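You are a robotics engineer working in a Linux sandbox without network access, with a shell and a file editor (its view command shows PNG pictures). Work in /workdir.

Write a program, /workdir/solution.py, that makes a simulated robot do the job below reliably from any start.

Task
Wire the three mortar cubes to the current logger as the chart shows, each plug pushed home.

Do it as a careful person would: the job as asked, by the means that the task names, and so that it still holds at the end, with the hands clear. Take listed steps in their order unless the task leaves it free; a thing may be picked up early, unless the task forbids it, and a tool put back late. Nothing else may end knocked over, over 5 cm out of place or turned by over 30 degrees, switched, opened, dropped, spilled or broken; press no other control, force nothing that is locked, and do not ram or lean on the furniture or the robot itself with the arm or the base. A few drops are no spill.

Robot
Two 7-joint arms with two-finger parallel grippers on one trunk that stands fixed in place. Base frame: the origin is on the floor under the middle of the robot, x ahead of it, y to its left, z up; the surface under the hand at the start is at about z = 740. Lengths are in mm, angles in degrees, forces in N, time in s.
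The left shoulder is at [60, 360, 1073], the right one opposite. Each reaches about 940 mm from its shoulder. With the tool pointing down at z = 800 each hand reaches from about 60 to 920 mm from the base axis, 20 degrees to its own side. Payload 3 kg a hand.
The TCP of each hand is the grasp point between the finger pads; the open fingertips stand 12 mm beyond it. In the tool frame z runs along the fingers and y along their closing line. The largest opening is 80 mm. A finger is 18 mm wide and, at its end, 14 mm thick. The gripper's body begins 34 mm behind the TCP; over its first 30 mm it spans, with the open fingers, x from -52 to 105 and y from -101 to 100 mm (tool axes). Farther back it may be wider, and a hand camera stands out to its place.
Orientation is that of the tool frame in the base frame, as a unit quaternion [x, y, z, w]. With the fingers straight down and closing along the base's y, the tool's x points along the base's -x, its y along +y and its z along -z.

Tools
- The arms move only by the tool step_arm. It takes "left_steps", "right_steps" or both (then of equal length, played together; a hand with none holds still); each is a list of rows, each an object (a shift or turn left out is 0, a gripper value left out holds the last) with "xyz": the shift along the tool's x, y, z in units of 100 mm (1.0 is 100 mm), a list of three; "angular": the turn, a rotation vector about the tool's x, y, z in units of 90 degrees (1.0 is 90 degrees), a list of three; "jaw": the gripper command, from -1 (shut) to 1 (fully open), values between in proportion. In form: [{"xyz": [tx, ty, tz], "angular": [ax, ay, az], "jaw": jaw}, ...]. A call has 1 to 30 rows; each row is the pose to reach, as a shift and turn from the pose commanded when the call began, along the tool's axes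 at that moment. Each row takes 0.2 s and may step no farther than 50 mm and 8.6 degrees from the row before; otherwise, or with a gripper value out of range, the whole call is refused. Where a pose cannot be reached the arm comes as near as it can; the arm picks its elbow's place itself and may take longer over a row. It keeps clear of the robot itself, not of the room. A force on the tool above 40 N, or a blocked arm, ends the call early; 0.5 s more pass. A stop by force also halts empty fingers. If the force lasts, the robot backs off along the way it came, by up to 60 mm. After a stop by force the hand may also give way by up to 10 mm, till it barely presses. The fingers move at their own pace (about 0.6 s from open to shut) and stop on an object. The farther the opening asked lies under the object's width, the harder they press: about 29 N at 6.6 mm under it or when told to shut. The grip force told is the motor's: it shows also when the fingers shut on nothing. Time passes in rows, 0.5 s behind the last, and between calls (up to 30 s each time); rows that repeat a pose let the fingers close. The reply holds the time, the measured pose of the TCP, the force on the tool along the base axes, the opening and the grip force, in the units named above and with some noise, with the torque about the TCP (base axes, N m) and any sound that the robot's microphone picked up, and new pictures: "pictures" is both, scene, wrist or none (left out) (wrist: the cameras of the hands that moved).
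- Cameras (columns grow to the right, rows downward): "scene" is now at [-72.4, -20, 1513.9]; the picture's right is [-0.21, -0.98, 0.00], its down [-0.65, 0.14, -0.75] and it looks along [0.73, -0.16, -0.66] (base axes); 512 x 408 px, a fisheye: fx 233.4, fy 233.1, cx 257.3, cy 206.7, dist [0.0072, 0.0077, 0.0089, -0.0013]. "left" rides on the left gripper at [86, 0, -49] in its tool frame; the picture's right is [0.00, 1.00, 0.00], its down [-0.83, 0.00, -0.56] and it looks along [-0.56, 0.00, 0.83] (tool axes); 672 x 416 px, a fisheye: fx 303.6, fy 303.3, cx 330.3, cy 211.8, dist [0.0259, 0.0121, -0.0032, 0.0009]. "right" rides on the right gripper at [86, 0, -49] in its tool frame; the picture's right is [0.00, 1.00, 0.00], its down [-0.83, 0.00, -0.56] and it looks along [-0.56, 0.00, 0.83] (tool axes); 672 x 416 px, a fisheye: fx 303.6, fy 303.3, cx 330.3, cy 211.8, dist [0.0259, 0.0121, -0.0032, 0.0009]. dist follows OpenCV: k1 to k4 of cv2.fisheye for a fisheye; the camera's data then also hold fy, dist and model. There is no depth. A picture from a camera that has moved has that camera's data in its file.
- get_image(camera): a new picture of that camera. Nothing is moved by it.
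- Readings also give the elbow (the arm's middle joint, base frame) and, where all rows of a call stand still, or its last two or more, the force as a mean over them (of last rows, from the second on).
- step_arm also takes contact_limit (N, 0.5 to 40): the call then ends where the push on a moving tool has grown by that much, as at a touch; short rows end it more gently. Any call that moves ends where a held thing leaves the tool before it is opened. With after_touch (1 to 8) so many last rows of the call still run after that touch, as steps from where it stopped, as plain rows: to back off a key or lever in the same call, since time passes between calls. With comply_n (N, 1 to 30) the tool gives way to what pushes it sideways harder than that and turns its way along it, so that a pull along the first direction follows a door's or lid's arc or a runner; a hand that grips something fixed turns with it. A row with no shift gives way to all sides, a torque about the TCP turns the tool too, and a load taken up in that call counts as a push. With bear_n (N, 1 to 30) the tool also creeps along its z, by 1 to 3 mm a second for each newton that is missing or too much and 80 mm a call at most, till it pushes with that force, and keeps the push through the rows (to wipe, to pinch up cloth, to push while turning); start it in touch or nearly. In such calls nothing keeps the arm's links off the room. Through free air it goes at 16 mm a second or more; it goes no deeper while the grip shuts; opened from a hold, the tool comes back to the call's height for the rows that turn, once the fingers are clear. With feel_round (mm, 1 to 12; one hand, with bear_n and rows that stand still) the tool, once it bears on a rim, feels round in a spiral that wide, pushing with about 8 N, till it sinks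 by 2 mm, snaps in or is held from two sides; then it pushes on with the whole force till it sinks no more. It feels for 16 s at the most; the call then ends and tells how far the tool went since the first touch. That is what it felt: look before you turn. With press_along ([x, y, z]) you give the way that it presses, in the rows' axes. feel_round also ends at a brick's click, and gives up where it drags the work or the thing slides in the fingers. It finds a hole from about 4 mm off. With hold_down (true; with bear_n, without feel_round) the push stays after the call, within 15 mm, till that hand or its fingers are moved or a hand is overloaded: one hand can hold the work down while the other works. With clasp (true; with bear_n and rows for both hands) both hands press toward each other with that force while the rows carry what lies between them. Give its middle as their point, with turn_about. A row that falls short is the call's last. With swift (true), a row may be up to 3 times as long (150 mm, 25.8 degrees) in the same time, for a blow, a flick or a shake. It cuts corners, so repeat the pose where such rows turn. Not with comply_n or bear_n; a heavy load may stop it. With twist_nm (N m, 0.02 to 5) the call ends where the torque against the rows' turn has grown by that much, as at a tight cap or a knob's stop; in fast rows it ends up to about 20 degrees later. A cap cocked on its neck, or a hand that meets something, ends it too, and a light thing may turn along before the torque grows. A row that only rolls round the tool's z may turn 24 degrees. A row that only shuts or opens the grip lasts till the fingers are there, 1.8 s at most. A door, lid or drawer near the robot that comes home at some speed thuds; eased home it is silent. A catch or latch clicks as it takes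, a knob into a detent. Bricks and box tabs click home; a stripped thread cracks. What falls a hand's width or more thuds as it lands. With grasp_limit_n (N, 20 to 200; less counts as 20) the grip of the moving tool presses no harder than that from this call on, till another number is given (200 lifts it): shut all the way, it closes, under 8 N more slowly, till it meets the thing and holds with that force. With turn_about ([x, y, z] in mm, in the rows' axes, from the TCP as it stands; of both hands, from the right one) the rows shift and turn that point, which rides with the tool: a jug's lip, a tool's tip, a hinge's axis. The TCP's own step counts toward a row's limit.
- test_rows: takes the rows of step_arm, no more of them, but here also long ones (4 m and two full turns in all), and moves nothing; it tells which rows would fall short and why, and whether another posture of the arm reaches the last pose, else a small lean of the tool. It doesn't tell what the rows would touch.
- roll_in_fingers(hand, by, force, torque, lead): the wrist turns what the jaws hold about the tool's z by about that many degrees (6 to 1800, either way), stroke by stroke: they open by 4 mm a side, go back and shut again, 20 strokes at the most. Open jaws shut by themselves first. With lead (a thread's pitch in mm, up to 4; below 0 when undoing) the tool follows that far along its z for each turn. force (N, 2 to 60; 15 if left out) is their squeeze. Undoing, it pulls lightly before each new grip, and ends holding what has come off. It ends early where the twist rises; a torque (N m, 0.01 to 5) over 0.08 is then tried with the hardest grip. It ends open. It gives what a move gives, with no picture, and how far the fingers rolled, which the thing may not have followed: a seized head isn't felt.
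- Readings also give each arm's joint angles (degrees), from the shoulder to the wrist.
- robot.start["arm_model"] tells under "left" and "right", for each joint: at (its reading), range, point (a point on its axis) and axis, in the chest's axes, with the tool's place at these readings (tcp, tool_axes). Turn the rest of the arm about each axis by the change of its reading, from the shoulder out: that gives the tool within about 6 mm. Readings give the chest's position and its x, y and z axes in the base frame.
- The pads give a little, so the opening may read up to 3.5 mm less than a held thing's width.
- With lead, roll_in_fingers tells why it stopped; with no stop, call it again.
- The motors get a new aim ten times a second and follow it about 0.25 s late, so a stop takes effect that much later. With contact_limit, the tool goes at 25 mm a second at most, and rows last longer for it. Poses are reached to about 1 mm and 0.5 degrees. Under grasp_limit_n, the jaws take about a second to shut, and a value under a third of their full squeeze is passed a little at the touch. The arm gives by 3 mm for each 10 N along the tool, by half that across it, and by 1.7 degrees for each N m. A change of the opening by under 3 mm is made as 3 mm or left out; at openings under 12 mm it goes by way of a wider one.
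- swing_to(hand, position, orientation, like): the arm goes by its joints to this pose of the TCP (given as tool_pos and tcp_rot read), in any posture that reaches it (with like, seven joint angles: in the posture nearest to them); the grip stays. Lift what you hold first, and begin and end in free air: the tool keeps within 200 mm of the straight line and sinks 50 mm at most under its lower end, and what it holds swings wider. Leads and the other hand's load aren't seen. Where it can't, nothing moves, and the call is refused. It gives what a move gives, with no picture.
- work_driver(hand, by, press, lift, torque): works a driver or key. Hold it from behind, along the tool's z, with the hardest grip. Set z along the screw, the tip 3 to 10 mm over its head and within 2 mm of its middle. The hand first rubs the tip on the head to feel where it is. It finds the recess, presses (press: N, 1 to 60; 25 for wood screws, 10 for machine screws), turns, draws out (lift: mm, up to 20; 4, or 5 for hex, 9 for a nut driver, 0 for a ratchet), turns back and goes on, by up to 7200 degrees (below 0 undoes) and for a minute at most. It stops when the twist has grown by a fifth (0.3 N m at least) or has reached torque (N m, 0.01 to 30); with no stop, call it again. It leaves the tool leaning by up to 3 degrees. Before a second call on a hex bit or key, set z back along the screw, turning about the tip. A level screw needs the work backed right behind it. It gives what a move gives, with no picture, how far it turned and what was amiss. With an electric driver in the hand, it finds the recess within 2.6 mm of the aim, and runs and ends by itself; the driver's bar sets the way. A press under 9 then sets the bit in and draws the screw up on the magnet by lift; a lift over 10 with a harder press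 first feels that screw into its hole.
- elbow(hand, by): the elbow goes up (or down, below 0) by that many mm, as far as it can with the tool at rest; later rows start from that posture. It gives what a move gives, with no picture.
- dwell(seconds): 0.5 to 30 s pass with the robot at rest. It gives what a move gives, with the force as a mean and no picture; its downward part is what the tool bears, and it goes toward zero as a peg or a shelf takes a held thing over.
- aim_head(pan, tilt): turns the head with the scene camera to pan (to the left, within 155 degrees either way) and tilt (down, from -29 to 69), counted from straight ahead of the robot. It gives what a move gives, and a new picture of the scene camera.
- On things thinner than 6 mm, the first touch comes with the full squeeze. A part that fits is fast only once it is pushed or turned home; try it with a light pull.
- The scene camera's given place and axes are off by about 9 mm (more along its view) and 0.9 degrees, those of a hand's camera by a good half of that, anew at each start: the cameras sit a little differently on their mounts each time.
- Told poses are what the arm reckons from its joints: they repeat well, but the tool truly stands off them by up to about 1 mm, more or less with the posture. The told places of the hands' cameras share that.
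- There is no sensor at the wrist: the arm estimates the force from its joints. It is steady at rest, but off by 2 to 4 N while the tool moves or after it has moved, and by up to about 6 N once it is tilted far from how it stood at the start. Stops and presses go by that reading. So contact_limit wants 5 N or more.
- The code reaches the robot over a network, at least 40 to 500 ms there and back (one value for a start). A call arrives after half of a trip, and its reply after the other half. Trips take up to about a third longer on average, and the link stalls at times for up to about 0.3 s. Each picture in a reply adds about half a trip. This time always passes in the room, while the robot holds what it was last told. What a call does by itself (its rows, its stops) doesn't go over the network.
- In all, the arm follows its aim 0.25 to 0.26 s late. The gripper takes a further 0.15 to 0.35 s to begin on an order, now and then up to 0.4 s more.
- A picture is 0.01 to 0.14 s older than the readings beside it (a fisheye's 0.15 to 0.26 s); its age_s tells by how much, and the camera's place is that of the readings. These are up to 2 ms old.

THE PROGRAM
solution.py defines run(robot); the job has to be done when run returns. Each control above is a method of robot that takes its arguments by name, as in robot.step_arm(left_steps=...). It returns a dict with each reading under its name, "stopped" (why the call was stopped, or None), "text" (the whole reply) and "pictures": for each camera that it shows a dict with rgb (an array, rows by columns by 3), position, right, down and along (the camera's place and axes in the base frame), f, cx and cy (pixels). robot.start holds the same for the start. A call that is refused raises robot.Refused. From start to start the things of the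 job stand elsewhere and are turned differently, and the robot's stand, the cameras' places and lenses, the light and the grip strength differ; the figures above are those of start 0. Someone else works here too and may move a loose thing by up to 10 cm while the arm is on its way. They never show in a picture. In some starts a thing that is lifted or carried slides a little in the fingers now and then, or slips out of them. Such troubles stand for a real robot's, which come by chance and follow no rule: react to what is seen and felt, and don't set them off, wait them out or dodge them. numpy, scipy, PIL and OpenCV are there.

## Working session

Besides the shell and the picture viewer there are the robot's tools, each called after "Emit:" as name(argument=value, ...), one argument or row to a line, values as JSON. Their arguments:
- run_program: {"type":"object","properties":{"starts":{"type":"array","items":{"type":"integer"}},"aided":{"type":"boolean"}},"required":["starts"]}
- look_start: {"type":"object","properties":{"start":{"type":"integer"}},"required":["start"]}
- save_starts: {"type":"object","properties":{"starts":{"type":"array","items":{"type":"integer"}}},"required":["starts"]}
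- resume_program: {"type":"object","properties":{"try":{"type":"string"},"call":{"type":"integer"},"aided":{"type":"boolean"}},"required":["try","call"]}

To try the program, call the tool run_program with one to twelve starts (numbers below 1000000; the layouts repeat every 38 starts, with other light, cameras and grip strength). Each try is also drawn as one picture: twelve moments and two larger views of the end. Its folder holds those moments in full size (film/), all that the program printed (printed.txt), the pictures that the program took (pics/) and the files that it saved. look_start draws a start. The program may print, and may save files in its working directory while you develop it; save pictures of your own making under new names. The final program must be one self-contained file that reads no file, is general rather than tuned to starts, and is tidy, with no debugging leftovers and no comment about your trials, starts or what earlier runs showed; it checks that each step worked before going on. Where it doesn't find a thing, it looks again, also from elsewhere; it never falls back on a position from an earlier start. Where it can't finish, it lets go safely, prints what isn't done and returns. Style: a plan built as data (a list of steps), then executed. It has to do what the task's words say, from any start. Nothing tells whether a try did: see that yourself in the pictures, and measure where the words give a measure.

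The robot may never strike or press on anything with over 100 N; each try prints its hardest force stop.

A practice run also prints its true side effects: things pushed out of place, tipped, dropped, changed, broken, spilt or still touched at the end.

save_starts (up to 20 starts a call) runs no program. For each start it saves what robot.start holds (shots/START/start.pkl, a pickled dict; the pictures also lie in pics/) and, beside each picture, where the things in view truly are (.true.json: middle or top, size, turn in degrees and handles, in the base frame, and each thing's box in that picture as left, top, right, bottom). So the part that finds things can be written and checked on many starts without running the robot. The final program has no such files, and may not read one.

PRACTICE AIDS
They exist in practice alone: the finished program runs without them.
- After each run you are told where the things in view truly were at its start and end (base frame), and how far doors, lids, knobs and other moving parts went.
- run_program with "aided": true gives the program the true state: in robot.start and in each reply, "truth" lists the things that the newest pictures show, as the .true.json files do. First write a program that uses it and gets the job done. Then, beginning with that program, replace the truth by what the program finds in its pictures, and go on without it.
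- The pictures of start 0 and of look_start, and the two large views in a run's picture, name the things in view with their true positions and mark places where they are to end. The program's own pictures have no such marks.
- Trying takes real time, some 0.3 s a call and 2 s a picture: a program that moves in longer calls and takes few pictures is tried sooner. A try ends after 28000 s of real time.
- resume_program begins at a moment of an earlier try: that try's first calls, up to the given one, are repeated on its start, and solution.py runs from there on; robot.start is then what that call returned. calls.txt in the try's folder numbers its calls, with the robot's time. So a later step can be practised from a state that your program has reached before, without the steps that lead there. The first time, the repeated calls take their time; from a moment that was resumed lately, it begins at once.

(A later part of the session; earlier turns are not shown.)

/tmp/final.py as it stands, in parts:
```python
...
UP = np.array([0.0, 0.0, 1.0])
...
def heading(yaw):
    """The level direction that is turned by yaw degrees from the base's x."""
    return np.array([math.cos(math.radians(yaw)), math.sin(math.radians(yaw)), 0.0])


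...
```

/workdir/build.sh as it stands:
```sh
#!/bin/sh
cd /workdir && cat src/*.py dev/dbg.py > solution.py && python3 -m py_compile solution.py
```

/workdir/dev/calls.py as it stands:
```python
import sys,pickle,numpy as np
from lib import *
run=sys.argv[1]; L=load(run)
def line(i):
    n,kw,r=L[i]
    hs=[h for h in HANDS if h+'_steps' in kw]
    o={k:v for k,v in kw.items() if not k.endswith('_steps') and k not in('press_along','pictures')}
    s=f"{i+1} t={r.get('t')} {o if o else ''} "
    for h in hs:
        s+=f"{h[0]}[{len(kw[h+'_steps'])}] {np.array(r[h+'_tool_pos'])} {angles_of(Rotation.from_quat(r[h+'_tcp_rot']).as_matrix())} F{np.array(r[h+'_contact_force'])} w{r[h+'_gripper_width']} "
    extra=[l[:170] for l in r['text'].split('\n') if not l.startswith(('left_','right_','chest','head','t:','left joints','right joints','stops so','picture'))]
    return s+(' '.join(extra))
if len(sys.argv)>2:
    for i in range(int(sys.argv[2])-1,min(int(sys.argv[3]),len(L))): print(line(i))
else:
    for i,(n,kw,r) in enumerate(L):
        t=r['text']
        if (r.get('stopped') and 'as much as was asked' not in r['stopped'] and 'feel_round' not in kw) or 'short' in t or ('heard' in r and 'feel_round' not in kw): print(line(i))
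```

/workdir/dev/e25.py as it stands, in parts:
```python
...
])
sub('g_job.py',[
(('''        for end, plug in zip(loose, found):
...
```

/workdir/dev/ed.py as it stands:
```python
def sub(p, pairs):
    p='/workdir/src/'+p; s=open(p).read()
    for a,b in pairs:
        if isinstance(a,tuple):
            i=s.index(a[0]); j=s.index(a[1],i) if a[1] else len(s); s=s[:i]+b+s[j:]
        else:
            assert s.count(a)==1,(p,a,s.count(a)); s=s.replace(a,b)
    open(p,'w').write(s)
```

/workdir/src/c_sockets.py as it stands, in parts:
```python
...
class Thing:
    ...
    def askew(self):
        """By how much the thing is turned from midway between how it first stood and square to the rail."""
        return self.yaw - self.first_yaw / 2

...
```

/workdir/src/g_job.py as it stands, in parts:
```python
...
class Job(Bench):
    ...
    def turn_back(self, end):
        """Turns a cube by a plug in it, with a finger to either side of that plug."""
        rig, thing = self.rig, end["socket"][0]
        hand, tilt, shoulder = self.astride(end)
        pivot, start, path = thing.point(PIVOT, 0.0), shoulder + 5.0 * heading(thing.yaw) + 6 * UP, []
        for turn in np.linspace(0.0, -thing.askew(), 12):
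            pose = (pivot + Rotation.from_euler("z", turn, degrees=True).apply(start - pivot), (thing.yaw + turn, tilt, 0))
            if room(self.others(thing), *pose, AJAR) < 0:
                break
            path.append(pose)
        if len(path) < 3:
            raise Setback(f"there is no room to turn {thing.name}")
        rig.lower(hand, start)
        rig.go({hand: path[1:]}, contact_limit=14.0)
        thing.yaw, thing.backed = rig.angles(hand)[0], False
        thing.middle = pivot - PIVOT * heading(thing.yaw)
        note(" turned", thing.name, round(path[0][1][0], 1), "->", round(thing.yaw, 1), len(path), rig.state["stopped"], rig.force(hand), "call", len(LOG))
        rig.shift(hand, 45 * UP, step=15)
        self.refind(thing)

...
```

```bash
cd /workdir/dev && sed -n '1,/GOAL/p' ../runs/025_start22/notes.txt | cut -c1-170 | tail -22; python3 calls.py 025_start22 60 82 | cut -c1-170
```

```text
plug red 4 [711.3  88. ] -69 seen True -> cube B 0 t 36.5 call 14
 inspect 0.98 off [-0.7 -0.3  0. ] -0.5
 choice rake left cost 0.98 trouble 0.18 tilt 20.0 yaw 0 along -27
 rake [718.3 119.6 745.5] 20.0 touch 0.3 way 76
plug red 4 [636.2  86.3] -70 seen True -> cube B 0 t 72.5 call 28
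 inspect 0.86 off [1.3 1.1 0. ] -0.5
 choice cable left cost 2.34 trouble 1.05 tilt 4.0 yaw -85 along -159
 draw out 166 touch 0.5 width 2.7
 lay trail [570.4 337.1 745.5] [609.1 192.8 745.5] 1.46
plug red 4 [616.9 174.6] -86 seen True -> cube B 0 t 133.3 call 48
 inspect 0.94 off [0. 0. 0.] 0.0
 choice plug left cost 0.72 trouble 0.57 tilt 10.0 yaw -86 along -4
 hover 0.84 [-1.8 -0.3  0. ] 1.5
 touch 3.9 rise 3.8 opening 22.0 width 10.2
 lined up {0, 1} [0.6 0.5 0. ] -0.0 w 10.2 F [1.6 0.7 0.5] side False
 held -1.5 0.5 call 61
 feel 4 [14.5  0.4 -0.1] 0.7 None [7.2, 0.1, 0.6] [ 0.7  0.8 -0.6] 10.2  it sank and bears a call 63
  wiggle [-0.2 -0.2 -0.5] [3.5 0.9 4.9]
 shove width 2.0 went [ 3.3 -0.6  0.6] of 35 snap False backed True call 69
  latch [ 8.4 -1.1  0.4] [ 2.  -2.6  1.6] [-27.4  -0.6   0.2] snap True None
 slid -0.2 home True clean True
GOAL 42.0
60 t=172.2 {'contact_limit': 12.0} l[4] [690.9 266.5 880.2] [ 0.  10.1  0. ] F[0.7 0.6 0.8] w10.2 
61 t=176.2 {'contact_limit': 12.0} l[5] [691.4 266.8 811. ] [ 0.  10.1  0. ] F[1.6 1.  0. ] w10.2 
62 t=178.5  l[4] [710.1 267.  811.8] [ 0.  10.1  0. ] F[ 0.2  0.8 -0.6] w10.2 
63 t=183.4 {'bear_n': 12.0, 'feel_round': 4.0} l[10] [736.  267.  811.8] [-0.   9.3  0.2] F[ 0.7  0.8 -0.6] w10.2 the left tool went since the first touch: [7.2, 0.1, 0.6
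64 t=184.8  l[3] [735.8 266.8 811.3] [0.1 9.9 0.5] F[3.5 0.9 4.9] w10.2 
65 t=186.1  l[2] [735.6 266.9 811.6] [-0.   9.4  0.3] F[ 4.3 -0.2 -0.4] w10.2 
66 t=188.1  l[4] [734.6 267.2 811.4] [-0.   9.4  0.3] F[ 1.8  0.5 -1. ] w22.3 
67 t=189.8 {'contact_limit': 12.0} l[2] [712.7 267.3 806. ] [-0.   9.4  0.3] F[ 0.4  1.3 -0.9] w22.3 
68 t=191.9  l[4] [712.7 267.4 806. ] [0.1 9.4 0.3] F[ 0.3  1.3 -0.8] w2.0 
69 t=194.4 {'contact_limit': 22.0} l[22] [716.  266.8 806.6] [0.2 9.3 0.9] F[-3.5  0.8 -0.2] w2.0 stopped in row 8 (left hand): the force on the tool changed by as much a
70 t=197.6 {'bear_n': 29.0, 'comply_n': 1.0} l[12] [721.1 266.3 806.4] [2.  7.4 1.6] F[-27.4  -0.6   0.2] w2.0 heard: snap
71 t=201.1  l[4] [718.8 266.3 806.3] [1.8 7.3 1.7] F[ 1.7  1.5 -1.2] w22.1 
72 t=202.6  l[3] [730.2 267.6 855. ] [1.9 8.1 1.1] F[ 1.  -0.8 -1.3] w22.1 
73 t=203.9  l[2] [730.2 268.1 905.4] [1.9 8.1 1.1] F[ 2.6  1.  -1.1] w22.1 
74 t=205.9  l[3] [665.5 223.1 914.7] [ 0.2  5.  -0. ] F[ 0.8 -0.2 -0.5] w80.1 
75 t=208.8  l[2] [717.4 266.3 905.2] [ 0.6 10.3 -0.1] F[ 1.1  2.2 -0.6] w21.9 
76 t=211.9 {'contact_limit': 12.0} l[4] [717.5 266.5 850.5] [ 0.6 10.4 -0.1] F[ 1.5  0.1 -0.4] w21.9 
77 t=215.0 {'contact_limit': 12.0} l[3] [734.8 266.5 810.7] [ 0.7 10.6  0.3] F[-0.3 -0.6 -0.5] w21.9 stopped in row 3 (left hand): the force on the tool changed by as muc
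78 t=216.5  l[3] [735.1 266.7 903.6] [ 0.6 10.3 -0.1] F[ 2.6  1.2 -2. ] w21.9 
79 t=218.0  l[3] [666.5 222.7 914.6] [-0.1  4.7 -0.2] F[ 0.5  1.2 -1. ] w79.7 
80 t=220.9  l[2] [718.4 265.2 904.8] [-0.2  9.9  0. ] F[ 1.6  0.2 -0.4] w22.3 
81 t=223.9 {'contact_limit': 12.0} l[4] [718.7 265.3 850. ] [-0.2  9.9  0. ] F[0.8 0.4 0.4] w22.3 
82 t=227.2 {'contact_limit': 12.0} l[3] [736.5 265.5 810.8] [ 0.1 10.4  0.6] F[-0.5  2.2  2.2] w22.3 stopped in row 3 (left hand): the force on the tool changed by as muc
```

```bash
cd /workdir/dev && python3 - <<'EOF'
from ed import sub
sub('g_job.py',[('''shoulder + 5.0 * heading(thing.yaw) + 6 * UP, []
        for turn in np.linspace(0.0, -thing.askew(), 12):''','''shoulder + 2.0 * heading(thing.yaw) + 7 * UP, []
        for turn in np.linspace(0.0, -thing.askew() - math.copysign(5.0, thing.askew()), 12):'''),
('''"""Turns a cube by a plug in it, with a finger to either side of that plug."""''','''"""Turns a cube by a plug in it, with a finger to either side of that plug; the cube lags a little."""''')])
EOF
cd .. && ./build.sh
```

```text
(no output)
```

Emit:
run_program(
  starts=[34,35,36,37,61,62,64,38,40,42,45,49],
  aided=true,
)

```text
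start 34: the program ran to its end; ended at 1668 s after 652 calls; force stops 2, the hardest at 43 N; side effects: none; picture: runs/026_start34/film.png
truly, at the start (base frame, mm): red lead middle [459.0, 241.0, 742.0]; red plug middle [410.0, 54.0, 746.0], turned -9.0 degrees; red plug middle [450.0, 48.0, 746.0], turned -8.0 degrees; black lead middle [532.0, 231.0, 743.0]; black plug middle [528.0, 35.0, 746.0], turned 7.0 degrees; black plug middle [570.0, 45.0, 746.0], turned 1.0 degrees; red lead middle [581.0, 166.0, 743.0]; red plug middle [640.0, -17.0, 746.0], turned 21.0 degrees; red plug middle [678.0, -2.0, 746.0], turned 24.0 degrees; black lead middle [339.0, -281.0, 646.0]; black plug middle [425.0, -181.0, 746.0], turned 143.0 degrees; black plug middle [447.0, -212.0, 746.0], turned 139.0 degrees; red lead middle [517.0, -241.0, 742.0]; red plug middle [513.0, -46.0, 746.0], turned -18.0 degrees; red plug middle [551.0, -59.0, 746.0], turned -18.0 degrees; black lead middle [632.0, -397.0, 742.0]
truly, at the end (base frame, mm): red lead middle [539.0, 117.0, 758.0]; red plug middle [705.0, -59.0, 780.0], turned 106.0 degrees; red plug middle [701.0, 295.0, 800.0], turned 94.0 degrees; black lead middle [558.0, 111.0, 755.0]; black plug middle [705.0, -103.0, 780.0], turned 92.0 degrees; black plug middle [704.0, 251.0, 800.0], turned 95.0 degrees; red lead middle [575.0, 74.0, 757.0]; red plug middle [704.0, -153.0, 780.0], turned -94.0 degrees; red plug middle [705.0, 159.0, 800.0], turned 90.0 degrees; black lead middle [543.0, -177.0, 754.0]; black plug middle [705.0, -9.0, 780.0], turned 85.0 degrees; black plug middle [705.0, -331.0, 800.0], turned 88.0 degrees; red lead middle [580.0, -172.0, 763.0]; red plug middle [705.0,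 35.0, 780.0], turned 89.0 degrees; red plug middle [705.0, -287.0, 800.0], turned -90.0 degrees; black lead middle [544.0, -28.0, 755.0]
all six leads are plugged home

start 35: the program ran to its end; ended at 1407 s after 529 calls; force stops 0; side effects: none; picture: runs/026_start35/film.png
truly, at the start (base frame, mm): red lead middle [507.0, 349.0, 743.0]; red plug middle [496.0, 156.0, 746.0], turned -84.0 degrees; red plug middle [537.0, 157.0, 746.0], turned 3.0 degrees; black lead middle [464.0, 249.0, 742.0]; black plug middle [516.0, 63.0, 746.0], turned 22.0 degrees; black plug middle [554.0, 78.0, 746.0], turned 23.0 degrees; red lead middle [629.0, 308.0, 742.0]; red plug middle [624.0, 115.0, 746.0], turned 5.0 degrees; red plug middle [663.0, 118.0, 746.0], turned 5.0 degrees; black lead middle [582.0, -234.0, 743.0]; black plug middle [485.0, -64.0, 746.0], turned 25.0 degrees; black plug middle [523.0, -53.0, 746.0], turned 22.0 degrees; red lead middle [608.0, -301.0, 743.0]; red plug middle [611.0, -110.0, 746.0], turned 0.0 degrees; red plug middle [650.0, -111.0, 746.0], turned -4.0 degrees; black lead middle [629.0, -156.0, 744.0]
truly, at the end (base frame, mm): red lead middle [605.0, 224.0, 756.0]; red plug middle [755.0, 38.0, 780.0], turned -93.0 degrees; red plug middle [755.0, 416.0, 800.0], turned 90.0 degrees; black lead middle [597.0, 186.0, 755.0]; black plug middle [755.0, -6.0, 780.0], turned 167.0 degrees; black plug middle [755.0, 372.0, 800.0], turned 91.0 degrees; red lead middle [608.0, 155.0, 755.0]; red plug middle [755.0, -56.0, 780.0], turned -93.0 degrees; red plug middle [755.0, 267.0, 800.0], turned -173.0 degrees; black lead middle [629.0, 66.0, 758.0]; black plug middle [755.0, 223.0, 800.0], turned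 -87.0 degrees; black plug middle [755.0, -100.0, 780.0], turned -68.0 degrees; red lead middle [596.0, -64.0, 758.0]; red plug middle [755.0, 132.0, 780.0], turned -88.0 degrees; red plug middle [755.0, -190.0, 800.0], turned -88.0 degrees; black lead middle [588.0, -58.0, 753.0]
all six leads are plugged home

start 36: the program ran to its end; ended at 1850 s after 696 calls; force stops 0; side effects: none; picture: runs/026_start36/film.png
truly, at the start (base frame, mm): red lead middle [506.0, 243.0, 742.0]; red plug middle [480.0, 51.0, 746.0], turned -2.0 degrees; red plug middle [520.0, 50.0, 746.0], turned -2.0 degrees; black lead middle [603.0, 288.0, 742.0]; black plug middle [565.0, 99.0, 746.0], turned -5.0 degrees; black plug middle [605.0, 95.0, 746.0], turned -5.0 degrees; red lead middle [699.0, 213.0, 742.0]; red plug middle [673.0, 47.0, 746.0], turned -34.0 degrees; red plug middle [706.0, 24.0, 746.0], turned -33.0 degrees; black lead middle [462.0, -299.0, 744.0]; black plug middle [448.0, -106.0, 746.0], turned -20.0 degrees; black plug middle [490.0, -110.0, 746.0], turned -96.0 degrees; red lead middle [446.0, -239.0, 736.0]; red plug middle [540.0, -74.0, 746.0], turned -33.0 degrees; red plug middle [574.0, -94.0, 746.0], turned -30.0 degrees; black lead middle [690.0, -243.0, 742.0]
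truly, at the end (base frame, mm): red lead middle [605.0, 169.0, 763.0]; red plug middle [755.0, -10.0, 780.0], turned -179.0 degrees; red plug middle [754.0, 352.0, 800.0], turned 90.0 degrees; black lead middle [612.0, 128.0, 763.0]; black plug middle [755.0, -53.0, 780.0], turned 85.0 degrees; black plug middle [755.0, 308.0, 800.0], turned -85.0 degrees; red lead middle [597.0, 45.0, 760.0]; red plug middle [755.0, -103.0, 780.0], turned -96.0 degrees; red plug middle [755.0, 215.0, 800.0], turned -109.0 degrees; black lead middle [650.0, -33.0, 766.0]; black plug middle [755.0, 41.0, 780.0], turned 86.0 degrees; black plug middle [754.0, -256.0, 800.0], turned -77.0 degrees; red lead middle [583.0, -70.0, 760.0]; red plug middle [755.0, 85.0, 780.0], turned -89.0 degrees; red plug middle [754.0, -212.0, 800.0], turned -91.0 degrees; black lead middle [589.0, 14.0, 759.0]
all six leads are plugged home

start 37: the program ran to its end; ended at 1448 s after 535 calls; force stops 1, the hardest at 40 N; side effects: none; picture: runs/026_start37/film.png
truly, at the start (base frame, mm): red lead middle [436.0, 93.0, 642.0]; red plug middle [523.0, 3.0, 746.0], turned 45.0 degrees; red plug middle [546.0, 31.0, 746.0], turned 52.0 degrees; black lead middle [694.0, 255.0, 742.0]; black plug middle [600.0, 86.0, 746.0], turned -22.0 degrees; black plug middle [637.0, 70.0, 746.0], turned -24.0 degrees; red lead middle [638.0, 183.0, 745.0]; red plug middle [668.0, -1.0, 746.0], turned 16.0 degrees; red plug middle [706.0, 11.0, 746.0], turned 16.0 degrees; black lead middle [508.0, -270.0, 744.0]; black plug middle [508.0, -84.0, 746.0], turned -13.0 degrees; black plug middle [549.0, -75.0, 746.0], turned -5.0 degrees; red lead middle [542.0, -263.0, 742.0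]; red plug middle [595.0, -77.0, 746.0], turned -18.0 degrees; red plug middle [631.0, -91.0, 746.0], turned -22.0 degrees; black lead middle [643.0, -306.0, 742.0]
truly, at the end (base frame, mm): red lead middle [637.0, 56.0, 754.0]; red plug middle [805.0, -104.0, 780.0], turned -125.0 degrees; red plug middle [805.0, 207.0, 800.0], turned 91.0 degrees; black lead middle [704.0, 130.0, 765.0]; black plug middle [805.0, -54.0, 780.0], turned 94.0 degrees; black plug middle [805.0, 287.0, 800.0], turned 90.0 degrees; red lead middle [729.0, 161.0, 769.0]; red plug middle [804.0, -10.0, 780.0], turned 102.0 degrees; red plug middle [804.0, 331.0, 800.0], turned 90.0 degrees; black lead middle [639.0, -115.0, 756.0]; black plug middle [804.0, 40.0, 780.0], turned 72.0 degrees; black plug middle [805.0, -280.0, 800.0], turned -85.0 degrees; red lead middle [638.0, -96.0, 756.0]; red plug middle [805.0, 83.0, 780.0], turned -74.0 degrees; red plug middle [805.0, -236.0, 800.0], turned 87.0 degrees; black lead middle [638.0, 17.0, 756.0]
all six leads are plugged home

start 61: the program ran to its end; ended at 1667 s after 612 calls; force stops 0; side effects: none; picture: runs/026_start61/film.png
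truly, at the start (base frame, mm): red lead middle [558.0, 353.0, 742.0]; red plug middle [554.0, 160.0, 746.0], turned 5.0 degrees; red plug middle [594.0, 163.0, 746.0], turned 92.0 degrees; black lead middle [626.0, 274.0, 742.0]; black plug middle [585.0, 86.0, 746.0], turned 0.0 degrees; black plug middle [625.0, 84.0, 746.0], turned -2.0 degrees; red lead middle [714.0, 333.0, 742.0]; red plug middle [685.0, 149.0, 746.0], turned -14.0 degrees; red plug middle [723.0, 138.0, 746.0], turned -14.0 degrees; black lead middle [439.0, -248.0, 650.0]; black plug middle [524.0, -143.0, 746.0], turned 139.0 degrees; black plug middle [561.0, -187.0, 746.0], turned 128.0 degrees; red lead middle [714.0, -137.0, 742.0]; red plug middle [712.0, 57.0, 746.0], turned -5.0 degrees; red plug middle [752.0, 53.0, 746.0], turned -5.0 degrees; black lead middle [563.0, -184.0, 742.0]
truly, at the end (base frame, mm): red lead middle [638.0, 210.0, 759.0]; red plug middle [805.0, 37.0, 780.0], turned 105.0 degrees; red plug middle [794.0, 402.0, 800.0], turned 101.0 degrees; black lead middle [702.0, 146.0, 764.0]; black plug middle [805.0, -7.0, 780.0], turned 85.0 degrees; black plug middle [805.0, 226.0, 800.0], turned 90.0 degrees; red lead middle [639.0, 106.0, 756.0]; red plug middle [805.0, -57.0, 780.0], turned -93.0 degrees; red plug middle [805.0, 270.0, 800.0], turned 138.0 degrees; black lead middle [703.0, -32.0, 770.0]; black plug middle [804.0, 87.0, 780.0], turned 89.0 degrees; black plug middle [804.0, -247.0, 800.0], turned 92.0 degrees; red lead middle [658.0, -38.0, 755.0]; red plug middle [805.0, 131.0, 780.0], turned -90.0 degrees; red plug middle [801.0, -203.0, 800.0], turned 116.0 degrees; black lead middle [713.0, 93.0, 771.0]
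all six leads are plugged home

start 62: the program ran to its end; ended at 1320 s after 454 calls; force stops 1, the hardest at 40 N; side effects: none; picture: runs/026_start62/film.png
truly, at the start (base frame, mm): red lead middle [444.0, 343.0, 742.0]; red plug middle [417.0, 151.0, 746.0], turned -2.0 degrees; red plug middle [457.0, 150.0, 746.0], turned -2.0 degrees; black lead middle [533.0, 368.0, 742.0]; black plug middle [529.0, 174.0, 746.0], turned 5.0 degrees; black plug middle [569.0, 178.0, 746.0], turned 5.0 degrees; red lead middle [603.0, 243.0, 742.0]; red plug middle [580.0, 51.0, 746.0], turned -1.0 degrees; red plug middle [620.0, 50.0, 746.0], turned -1.0 degrees; black lead middle [536.0, -146.0, 745.0]; black plug middle [475.0, 31.0, 746.0], turned 11.0 degrees; black plug middle [514.0, 39.0, 746.0], turned 9.0 degrees; red lead middle [454.0, -245.0, 743.0]; red plug middle [508.0, -59.0, 746.0], turned -20.0 degrees; red plug middle [545.0, -74.0, 746.0], turned -20.0 degrees; black lead middle [499.0, -232.0, 743.0]
truly, at the end (base frame, mm): red lead middle [546.0, 227.0, 759.0]; red plug middle [705.0, 38.0, 780.0], turned 151.0 degrees; red plug middle [705.0, 414.0, 800.0], turned 92.0 degrees; black lead middle [557.0, 175.0, 757.0]; black plug middle [705.0, -6.0, 780.0], turned 97.0 degrees; black plug middle [705.0, 370.0, 800.0], turned 91.0 degrees; red lead middle [539.0, 121.0, 755.0]; red plug middle [705.0, -56.0, 780.0], turned -96.0 degrees; red plug middle [705.0, 258.0, 800.0], turned 96.0 degrees; black lead middle [534.0, 42.0, 757.0]; black plug middle [705.0, 214.0, 800.0], turned 88.0 degrees; black plug middle [705.0, -100.0, 780.0], turned -89.0 degrees; red lead middle [535.0, -17.0, 757.0];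 red plug middle [705.0, 132.0, 780.0], turned 89.0 degrees; red plug middle [705.0, -167.0, 800.0], turned -89.0 degrees; black lead middle [581.0, -107.0, 753.0]
all six leads are plugged home

start 64: the program ran to its end; ended at 1484 s after 548 calls; force stops 0; side effects: none; picture: runs/026_start64/film.png
truly, at the start (base frame, mm): red lead middle [338.0, 155.0, 646.0]; red plug middle [426.0, 61.0, 746.0], turned 45.0 degrees; red plug middle [451.0, 89.0, 746.0], turned 55.0 degrees; black lead middle [543.0, 233.0, 743.0]; black plug middle [516.0, 35.0, 746.0], turned -2.0 degrees; black plug middle [559.0, 49.0, 746.0], turned 5.0 degrees; red lead middle [599.0, 215.0, 743.0]; red plug middle [584.0, 26.0, 746.0], turned -3.0 degrees; red plug middle [625.0, 19.0, 746.0], turned 4.0 degrees; black lead middle [404.0, -250.0, 742.0]; black plug middle [434.0, -59.0, 746.0], turned -15.0 degrees; black plug middle [473.0, -70.0, 746.0], turned -15.0 degrees; red lead middle [461.0, -335.0, 742.0]; red plug middle [516.0, -150.0, 746.0], turned -22.0 degrees; red plug middle [553.0, -165.0, 746.0], turned -22.0 degrees; black lead middle [595.0, -257.0, 742.0]
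truly, at the end (base frame, mm): red lead middle [568.0, 155.0, 758.0]; red plug middle [705.0, -25.0, 780.0], turned 91.0 degrees; red plug middle [698.0, 350.0, 800.0], turned 96.0 degrees; black lead middle [558.0, 112.0, 765.0]; black plug middle [705.0, -69.0, 780.0], turned 123.0 degrees; black plug middle [701.0, 306.0, 800.0], turned 97.0 degrees; red lead middle [557.0, 84.0, 759.0]; red plug middle [704.0, -119.0, 780.0], turned -91.0 degrees; red plug middle [705.0, 202.0, 800.0], turned -95.0 degrees; black lead middle [538.0, -23.0, 758.0]; black plug middle [705.0, 158.0, 800.0], turned 88.0 degrees; black plug middle [705.0, -163.0, 780.0], turned -88.0 degrees; red lead middle [542.0, -94.0, 759.0]; red plug middle [705.0, 69.0, 780.0], turned 89.0 degrees; red plug middle [703.0, -275.0, 800.0], turned -46.0 degrees; black lead middle [558.0, -198.0, 756.0]
all six leads are plugged home

start 38: the program ran to its end; ended at 1659 s after 620 calls; force stops 2, the hardest at 40 N; side effects: none; picture: runs/026_start38/film.png
truly, at the start (base frame, mm): red lead middle [423.0, 198.0, 742.0]; red plug middle [421.0, 4.0, 746.0], turned 6.0 degrees; red plug middle [461.0, 8.0, 746.0], turned 6.0 degrees; black lead middle [525.0, 204.0, 742.0]; black plug middle [515.0, 11.0, 746.0], turned 3.0 degrees; black plug middle [555.0, 14.0, 746.0], turned 3.0 degrees; red lead middle [624.0, 194.0, 742.0]; red plug middle [610.0, 11.0, 746.0], turned -14.0 degrees; red plug middle [648.0, 0.0, 746.0], turned -14.0 degrees; black lead middle [537.0, -249.0, 742.0]; black plug middle [520.0, -57.0, 746.0], turned -1.0 degrees; black plug middle [560.0, -57.0, 746.0], turned 0.0 degrees; red lead middle [512.0, -339.0, 743.0]; red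 plug middle [509.0, -145.0, 746.0], turned -5.0 degrees; red plug middle [549.0, -149.0, 746.0], turned -5.0 degrees; black lead middle [598.0, -373.0, 742.0]
truly, at the end (base frame, mm): red lead middle [581.0, 139.0, 767.0]; red plug middle [705.0, -53.0, 780.0], turned -104.0 degrees; red plug middle [705.0, 300.0, 800.0], turned 90.0 degrees; black lead middle [544.0, 82.0, 758.0]; black plug middle [705.0, -97.0, 780.0], turned -109.0 degrees; black plug middle [705.0, 256.0, 800.0], turned 114.0 degrees; red lead middle [547.0, -27.0, 756.0]; red plug middle [705.0, -147.0, 780.0], turned -92.0 degrees; red plug middle [705.0, 166.0, 800.0], turned -94.0 degrees; black lead middle [549.0, -79.0, 756.0]; black plug middle [705.0, 122.0, 800.0], turned -72.0 degrees; black plug middle [705.0, -191.0, 780.0], turned -85.0 degrees; red lead middle [530.0, -128.0, 761.0]; red plug middle [704.0, 41.0, 780.0], turned -75.0 degrees; red plug middle [701.0, -269.0, 800.0], turned -65.0 degrees; black lead middle [536.0, -143.0, 759.0]
all six leads are plugged home

start 40: the program ran to its end; ended at 2183 s after 856 calls; force stops 1, the hardest at 40 N; side effects: none; picture: runs/026_start40/film.png
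truly, at the start (base frame, mm): red lead middle [544.0, 253.0, 743.0]; red plug middle [476.0, 71.0, 746.0], turned -14.0 degrees; red plug middle [516.0, 63.0, 746.0], turned -9.0 degrees; black lead middle [574.0, 169.0, 743.0]; black plug middle [516.0, -23.0, 746.0], turned -7.0 degrees; black plug middle [558.0, -15.0, 746.0], turned -4.0 degrees; red lead middle [623.0, 171.0, 743.0]; red plug middle [647.0, -21.0, 746.0], turned 10.0 degrees; red plug middle [686.0, -12.0, 746.0], turned 15.0 degrees; black lead middle [390.0, -249.0, 652.0]; black plug middle [480.0, -148.0, 746.0], turned 138.0 degrees; black plug middle [504.0, -177.0, 746.0], turned 131.0 degrees; red lead middle [581.0, -375.0, 742.0]; red plug middle [557.0, -183.0, 746.0], turned 1.0 degrees; red plug middle [597.0, -182.0, 746.0], turned 1.0 degrees; black lead middle [668.0, -332.0, 742.0]
truly, at the end (base frame, mm): red lead middle [629.0, 90.0, 774.0]; red plug middle [755.0, -65.0, 780.0], turned -89.0 degrees; red plug middle [744.0, 280.0, 800.0], turned 100.0 degrees; black lead middle [637.0, 102.0, 765.0]; black plug middle [752.0, 237.0, 800.0], turned -80.0 degrees; black plug middle [755.0, -108.0, 780.0], turned -90.0 degrees; red lead middle [665.0, 38.0, 767.0]; red plug middle [754.0, -158.0, 780.0], turned -141.0 degrees; red plug middle [753.0, 155.0, 800.0], turned 93.0 degrees; black lead middle [585.0, -174.0, 756.0]; black plug middle [755.0, -14.0, 780.0], turned 87.0 degrees; black plug middle [755.0, -328.0, 800.0], turned 90.0 degrees; red lead middle [597.0, -117.0, 757.0]; red plug middle [755.0, 30.0, 780.0], turned 90.0 degrees; red plug middle [755.0, -284.0, 800.0], turned 85.0 degrees; black lead middle [592.0, -46.0, 759.0]
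all six leads are plugged home

start 42: the program ran to its end; ended at 1755 s after 588 calls; force stops 1, the hardest at 40 N; side effects: none; picture: runs/026_start42/film.png
truly, at the start (base frame, mm): red lead middle [398.0, 285.0, 669.0]; red plug middle [492.0, 171.0, 746.0], turned 37.0 degrees; red plug middle [518.0, 199.0, 746.0], turned 51.0 degrees; black lead middle [590.0, 346.0, 744.0]; black plug middle [572.0, 161.0, 746.0], turned 10.0 degrees; black plug middle [609.0, 151.0, 746.0], turned 8.0 degrees; red lead middle [631.0, 307.0, 743.0]; red plug middle [690.0, 124.0, 746.0], turned 24.0 degrees; red plug middle [728.0, 139.0, 746.0], turned 25.0 degrees; black lead middle [383.0, -40.0, 630.0]; black plug middle [463.0, 45.0, 748.0], turned 119.0 degrees; black plug middle [484.0, 21.0, 746.0], turned 138.0 degrees; red lead middle [691.0, -122.0, 744.0]; red plug middle [593.0, 34.0, 746.0], turned 23.0 degrees; red plug middle [629.0, 50.0, 746.0], turned 25.0 degrees; black lead middle [644.0, -224.0, 742.0]
truly, at the end (base frame, mm): red lead middle [612.0, 216.0, 755.0]; red plug middle [755.0, 45.0, 780.0], turned -65.0 degrees; red plug middle [755.0, 388.0, 800.0], turned 90.0 degrees; black lead middle [679.0, 229.0, 763.0]; black plug middle [755.0, 1.0, 780.0], turned -90.0 degrees; black plug middle [755.0, 344.0, 800.0], turned 89.0 degrees; red lead middle [632.0, 96.0, 767.0]; red plug middle [754.0, -49.0, 780.0], turned -91.0 degrees; red plug middle [755.0, 278.0, 800.0], turned 91.0 degrees; black lead middle [594.0, 62.0, 755.0]; black plug middle [755.0, 234.0, 800.0], turned 88.0 degrees; black plug middle [755.0, -93.0, 780.0], turned 87.0 degrees; red lead middle [616.0, -59.0, 773.0]; red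 plug middle [755.0, 139.0, 780.0], turned -90.0 degrees; red plug middle [755.0, -194.0, 800.0], turned 87.0 degrees; black lead middle [596.0, -83.0, 757.0]
all six leads are plugged home

start 45: the program ran to its end; ended at 3202 s after 1248 calls; force stops 1, the hardest at 40 N; side effects: none; picture: runs/026_start45/film.png
truly, at the start (base frame, mm): red lead middle [502.0, 194.0, 742.0]; red plug middle [525.0, 2.0, 746.0], turned 14.0 degrees; red plug middle [564.0, 11.0, 746.0], turned 13.0 degrees; black lead middle [677.0, 182.0, 742.0]; black plug middle [606.0, 2.0, 746.0], turned -15.0 degrees; black plug middle [644.0, -9.0, 746.0], turned -15.0 degrees; red lead middle [730.0, 153.0, 743.0]; red plug middle [719.0, -30.0, 746.0], turned -14.0 degrees; red plug middle [757.0, -40.0, 746.0], turned -13.0 degrees; black lead middle [437.0, -222.0, 638.0]; black plug middle [518.0, -127.0, 746.0], turned 139.0 degrees; black plug middle [541.0, -157.0, 746.0], turned 141.0 degrees; red lead middle [639.0, -412.0, 742.0]; red plug middle [597.0, -223.0, 746.0], turned 7.0 degrees; red plug middle [636.0, -218.0, 746.0], turned 7.0 degrees; black lead middle [723.0, -324.0, 742.0]
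truly, at the end (base frame, mm): red lead middle [633.0, 70.0, 770.0]; red plug middle [785.0, -61.0, 780.0], turned -87.0 degrees; red plug middle [792.0, 292.0, 800.0], turned 106.0 degrees; black lead middle [650.0, 61.0, 767.0]; black plug middle [787.0, -105.0, 780.0], turned -86.0 degrees; black plug middle [802.0, 249.0, 800.0], turned 103.0 degrees; red lead middle [679.0, -138.0, 771.0]; red plug middle [790.0, -155.0, 780.0], turned -87.0 degrees; red plug middle [801.0, -290.0, 800.0], turned 93.0 degrees; black lead middle [647.0, -145.0, 753.0]; black plug middle [782.0, -11.0, 780.0], turned -86.0 degrees; black plug middle [802.0, -334.0, 800.0], turned 91.0 degrees; red lead middle [729.0, 21.0, 757.0]; red plug middle [779.0, 33.0, 780.0], turned -87.0 degrees; red plug middle [802.0, 166.0, 800.0], turned -97.0 degrees; black lead middle [663.0, -74.0, 760.0]
ERROR RuntimeError('time cap')

start 49: the program ran to its end; ended at 1615 s after 604 calls; force stops 3, the hardest at 43 N; side effects: none; picture: runs/026_start49/film.png
truly, at the start (base frame, mm): red lead middle [472.0, 317.0, 742.0]; red plug middle [423.0, 131.0, 746.0], turned -9.0 degrees; red plug middle [462.0, 124.0, 746.0], turned -9.0 degrees; black lead middle [558.0, 223.0, 742.0]; black plug middle [487.0, 43.0, 746.0], turned -15.0 degrees; black plug middle [525.0, 32.0, 746.0], turned -15.0 degrees; red lead middle [624.0, 278.0, 743.0]; red plug middle [582.0, 111.0, 746.0], turned -33.0 degrees; red plug middle [615.0, 89.0, 746.0], turned -32.0 degrees; black lead middle [483.0, -215.0, 742.0]; black plug middle [416.0, -32.0, 746.0], turned 16.0 degrees; black plug middle [456.0, -25.0, 746.0], turned 14.0 degrees; red lead middle [543.0, -254.0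, 743.0]; red plug middle [499.0, -67.0, 746.0], turned 8.0 degrees; red plug middle [539.0, -59.0, 746.0], turned 7.0 degrees; black lead middle [621.0, -281.0, 742.0]
truly, at the end (base frame, mm): red lead middle [544.0, 226.0, 758.0]; red plug middle [705.0, 40.0, 780.0], turned -118.0 degrees; red plug middle [704.0, 406.0, 800.0], turned 91.0 degrees; black lead middle [562.0, 177.0, 776.0]; black plug middle [705.0, -4.0, 780.0], turned 63.0 degrees; black plug middle [705.0, 362.0, 800.0], turned -104.0 degrees; red lead middle [621.0, 123.0, 767.0]; red plug middle [705.0, -54.0, 780.0], turned 92.0 degrees; red plug middle [705.0, 265.0, 800.0], turned 90.0 degrees; black lead middle [541.0, 72.0, 756.0]; black plug middle [705.0, -98.0, 780.0], turned -77.0 degrees; black plug middle [705.0, 221.0, 800.0], turned -46.0 degrees; red lead middle [539.0, -34.0, 756.0]; red plug middle [704.0, 134.0, 780.0], turned 89.0 degrees; red plug middle [704.0, -179.0, 800.0], turned -90.0 degrees; black lead middle [562.0, 4.0, 759.0]
all six leads are plugged home
```

```bash
cd /workdir/dev && cat verdict.py | head -40; python3 verdict.py $(cd ../runs; ls -d 026_*) 2>&1 | cut -c1-170; python3 sum.py 026_start45 | cut -c1-160
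```

```text
# from the last truths of aided runs: depth of each plug against the others of its thing
from lib import *
for run in sys.argv[1:]:
    R=Run(run); T0=R.things(R.audit[0]['call']); T=R.things(10**6)
    plugs={}
    for n,kw,r in R.L[-14:]:
        for t in r.get('truth') or []:
            if 'plug' in t['name']:
                c=np.array(t['centre'])
                k=min(((np.linalg.norm(th.socket(i)-6*heading(th.yaw)-c),j,i) for j,th in enumerate(T) for i in range(len(th.offsets))))
                if k[0]<20: plugs[k[1:]]=(c,t['name'][0])
    s=''
    for j,th in enumerate(T):
        d=[ (plugs[j,i][0]-th.socket(i))@heading(th.yaw) if (j,i) in plugs else np.nan for i in range(len(th.offsets))]
        ok=all(plugs[j,i][1]=='rb'[i%2] for i in range(len(th.offsets)) if (j,i) in plugs)
        s+=f" {th.name[-1] if j else 'L'}{np.array(d)}{'' if ok else 'COLOUR'} mv{np.linalg.norm(th.middle-T0[j].middle):.0f}/{th.yaw-T0[j].yaw:.0f}"
    print(run,s)
026_start34  L[-4.8 -4.8 -4.8 -4.8 -5.8  nan] mv1/0 A[-6.4 -5.4] mv5/-2 B[-6.4  nan] mv28/-2 C[-7.6 -8.1] mv36/3
026_start35  L[-5.1  nan -5.2 -5.2 -5.2 -5.3] mv42/-5 A[-6.1 -6.5] mv30/-6 B[-6.4 -6.3] mv2/-0 C[-6.5  nan] mv58/0
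026_start36  L[-5.9 -5.8 -5.6 -5.5 -5.4  nan] mv1/0 A[-8.8 -7.8] mv25/-10 B[-8.2  nan] mv18/3 C[-6.1 -5.1] mv44/-9
026_start37  L[-4.5 -5.4 -5.3 -4.2 -4.1  nan] mv13/-2 A[-6.7 -5.4] mv31/4 B[-6.3  nan] mv29/-1 C[-5.1 -5.6] mv52/3
026_start38  L[-5.3  nan -4.4 -4.5 -4.6 -4.7] mv20/-1 A[-6.7 -6.5] mv51/-2 B[-7.7 -7.5] mv18/3 C[-3.9  nan] mv34/-1
026_start40  L[-8.2 -7.4 -6.5 -5.7 -5.7  nan] mv30/0 A[-4.8 -4.8] mv50/12 B[-5.9  nan] mv18/-1 C[-5.8 -6.4] mv54/5
026_start42  L[-7.5  nan -7.2 -7.1 -7.9 -6.7] mv4/-0 A[-6.6 -6.5] mv25/-1 B[-6.7 -7. ] mv58/-2 C[-8.2  nan] mv3/-1
026_start45  L[-5.9 -5.1 -4.7 -5.  -4.5  nan] mv5/2 A[nan -7.] mv19/-8 B[-4.3  nan] mv31/-1 C[-2.  -5.2] mv40/2
026_start49  L[-6.5  nan -5.6 -5.7 -5.7 -5.8] mv1/0 A[-7.2 -6.2] mv42/-10 B[-6.9 -6.9] mv22/-0 C[-7.9  nan] mv55/-4
026_start61  L[-5.8 -6.8 -5.9 -5.9 -5.9  nan] mv13/-3 A[-7.8  nan] mv44/1 B[-6.9 -6.8] mv16/-3 C[-8.3 -7. ] mv6/-2
026_start62  L[-5.   nan -4.8 -4.7 -4.6 -4.5] mv4/0 A[-7.4 -7.4] mv13/-6 B[-3.3 -3.4] mv22/6 C[-5.2  nan] mv32/-8
026_start64  L[-5.3  nan -5.3 -5.4 -6.4 -5.4] mv28/7 A[-3.9 -5.7] mv54/-8 B[-7. -7.] mv9/5 C[-7.9  nan] mv26/11
== 026_start45
34s c16 b10>C1 (533,-161,34) plug/r 0.0 h-3/1 F57 S5! r
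116s c45 b11>L1 (502,-117,51) plug/r 0.01 h-6/2 F15 S23 r S4! r
233s c92 r4>L4 (721,-22,-105) rake/r 0.13..
267s c108 r4>L4 (640,-20,-124) move/r 0.42 lay
320s c128 r4>L4 (589,-45,-126) plug/r 0.0 h-6/2 F21 r S13! r
423s c164 r5>B0 (765,-31,-123) rake/r 0.56
458s c178 r5>B0 (729,-18,-150) move/r 0.35 lay..... <a cable was caught>
520s c203 r5>B0 (730,-28,-122) rake/r 0.54
551s c217 r5>B0 (706,-14,-142) rake/r 0.09
581s c231 r5>B0 (696,-22,-139) plug/l 0.3... <a cable was caught>
650s c257 r5>B0 (696,-18,-126) cable/l 0.68 <a cable could not be pinched>
691s c276 r5>B0 (704,-23,-116) rake/l 0.04
730s c293 r5>B0 (682,-26,-127) <a plug was not where it had been seen>
754s c302 r5>B0 (682,-26,-127) UNSEEN seek plug/l 0.58 h8/-8 <a plug has turned in the fingers> lay
844s c329 r5>B0 (622,243,171) plug/l 0.0 h-2/0 F17 S29 r S7! r
943s c369 b6>B1 (717,-141,114) rake/r 0.64
974s c383 b6>B1 (674,-133,110) plug/r 0.44 lay
1032s c403 b6>B1 (539,-52,130) plug/l 0.0 h-4/1 F21!
1106s c427 b7>L5 (779,-97,85) rake/r 2.06...
1139s c443 b7>L5 (778,-107,58) cable/r 1.11 lay
1194s c463 b7>L5 (733,-284,-10) plug/r 0.0 h-3/1 F13 S3 L!
1270s c492 b9>A1 (621,14,-120) cable/l 0.49 lay.
1326s c513 b9>A1 (528,-27,176) plug/l 0.38 h-3/-1 F28! S1 r
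1406s c542 b8>L3 (591,7,-97) plug/r 0.42 h-3/-0 F20!
1476s c567 r1>C0 (637,-226,98) UNSEEN seek <a plug lies where it cannot be taken>
1496s c575 r1>C0 (754,260,92) UNSEEN seek <a plug lies where it cannot be taken>
1519s c583 r1>C0 (736,252,116) UNSEEN seek <a plug lies where it cannot be taken>
1540s c591 r1>C0 (771,265,90) UNSEEN seek <a plug lies where it cannot be taken>
1562s c599 r1>C0 (753,259,92) UNSEEN seek <a plug lies where it cannot be taken>
1584s c607 r1>C0 (739,257,110) UNSEEN seek <a plug lies where it cannot be taken>
1605s c615 r1>C0 (777,267,88) UNSEEN seek <a plug lies where it cannot be taken>
1626s c623 r1>C0 (755,260,88) UNSEEN seek <a plug lies where it cannot be taken>
1649s c631 r1>C0 (739,255,110) UNSEEN seek <a plug lies where it cannot be taken>
1669s c639 r1>C0 (775,265,84) UNSEEN seek <a plug lies where it cannot be taken>
1690s c647 r1>C0 (756,261,90) UNSEEN seek <a plug lies where it cannot be taken>
1712s c655 r1>C0 (734,250,118) UNSEEN seek <a plug lies where it cannot be taken>
1734s c663 r1>C0 (775,265,88) UNSEEN seek <a plug lies where it cannot be taken>
1755s c671 r1>C0 (748,259,100) UNSEEN seek <a plug lies where it cannot be taken>
1772s c676 r0>L0 (529,-230,-160) plug/r 0.0 h24/-18 <a plug has turned in the fingers> lay
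1864s c705 r0>L0 (667,165,10) plug/l 0.0 h-2/-0 F15 S3!
1936s c735 r2>A0 (554,22,-78) plug/l 0.05. h-2/-1 F17 S3 L! r
2017s c766 r3>L2 (523,11,-78) plug/l 0.0. h22/-18 <a plug has turned in the fingers> lay.
2093s c793 r3>L2 (707,-183,-8) plug/r 0.0 h0/-0 F14 S7! r
2176s c826 r1>C0 (739,252,114) UNSEEN seek cable/l 0.62 <a cable could not be pinched>
2227s c849 r1>C0 (736,371,38) UNSEEN seek cable/l 0.98 lay.... <a cable was caught>
2295s c877 r1>C0 (754,370,43) UNSEEN seek cable/r 10.27 <a cable could not be pinched>
2338s c896 r1>C0 (757,224,121) UNSEEN seek cable/l 0.74 <a cable could not be pinched>
2387s c917 r1>C0 (734,363,20) UNSEEN seek cable/l 0.18 lay.... <a cable was caught>
2450s c942 r1>C0 (645,-49,-47) plug/r 0.37 touch0.0 w3.0 <a plug could not be taken> r <the logger had been moved> r
2507s c966 r1>C0 (646,-50,-46) plug/r 0.47 touch1.3 w3.2 <a plug could not be taken> r
2546s c983 r1>C0 (695,-32,-117) rake/l 0.54 r
2588s c1001 r1>C0 (650,-36,-117) rake/l 0.66 r
2637s c1022 r1>C0 (650,-34,-118) UNSEEN seek cable/r 0.21 lay.... <a cable was caught> r
2716s c1053 r1>C0 (689,-27,-74) rake/l 0.55 r
2759s c1071 r1>C0 (636,-43,-106) rake/l 0.66
2795s c1087 r1>C0 (632,-39,-90) cable/l 0.91 lay... <a cable was caught>
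2852s c1112 r1>C0 (631,-42,-52) <a plug was not where it had been seen>
2874s c1121 r1>C0 (631,-42,-52) UNSEEN seek cable/l 0.55 <a cable could not be pinched> r
2929s c1144 r1>C0 (770,354,29) UNSEEN seek cable/l 26.6 lay... <a cable was caught> r
2993s c1170 r1>C0 (749,230,100) UNSEEN seek cable/l 0.92 <a cable could not be pinched> r
3050s c1195 r1>C0 (770,259,-23) UNSEEN seek cable/l 0.74 lay.... <a cable was caught> r
3134s c1226 r1>C0 (643,-19,-112) plug/r 0.68 h2/0 F14! r
```

```bash
cd /workdir/dev && cat scanview.py && python3 scanview.py 026_start45 92 164 203 257 293 329
```

```text
# plans of a scan with the ends marked: python3 scanview.py RUN CALL...
from lib import *
R=Run(sys.argv[1]); ims=[]
for c in map(int,sys.argv[2:]):
    a=min(R.audit,key=lambda x:abs(x['call']-c)); c=a['call']
    T=R.things(c); x,y=T[0].middle[:2]
    vs=R.views(c); lo=np.array([x-440,y-520]); hi=np.array([x+80,y+520])
    P=grid((*lo,PLUG_Z),(1,0,0),(0,1,0),520,1040)
    im=np.zeros((520,1040,3),np.float32); best=np.full((520,1040),1e9)
    for v in vs:
        rgb,seen=v.sample(P); d=np.linalg.norm(P-v.position,axis=-1)+1e4*(~seen)+1e3*v.behind_fingers(P)
        m=d<best; im[m]=rgb[m]; best[m]=d[m]
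    im=np.ascontiguousarray(im[::-1,::-1])
    f=lambda p:(int(1039-(p[1]-lo[1])),int(519-(p[0]-lo[0])))
    for i,e in enumerate(a['ends']):
        if e['socket']: continue
        col=(0,255,0) if e['seen'] else (255,0,255)
        cv2.arrowedLine(im,f(e['place']),f(e['place']+30*heading(e['yaw'])),col,1); cv2.putText(im,str(i),f(e['place']+38*heading(e['yaw'])),0,0.45,col,1)
    for yy in range(-500,501,100): cv2.putText(im,str(yy),(f((0,yy))[0]-12,515),0,0.35,(255,255,0),1)
    for xx in range(300,801,100): cv2.putText(im,str(xx),(0,f((xx,0))[1]+4),0,0.35,(255,255,0),1)
    cv2.putText(im,f'c{c}',(40,16),0,0.55,(255,255,0),1); ims.append(im)
out(mont(ims,1))
```

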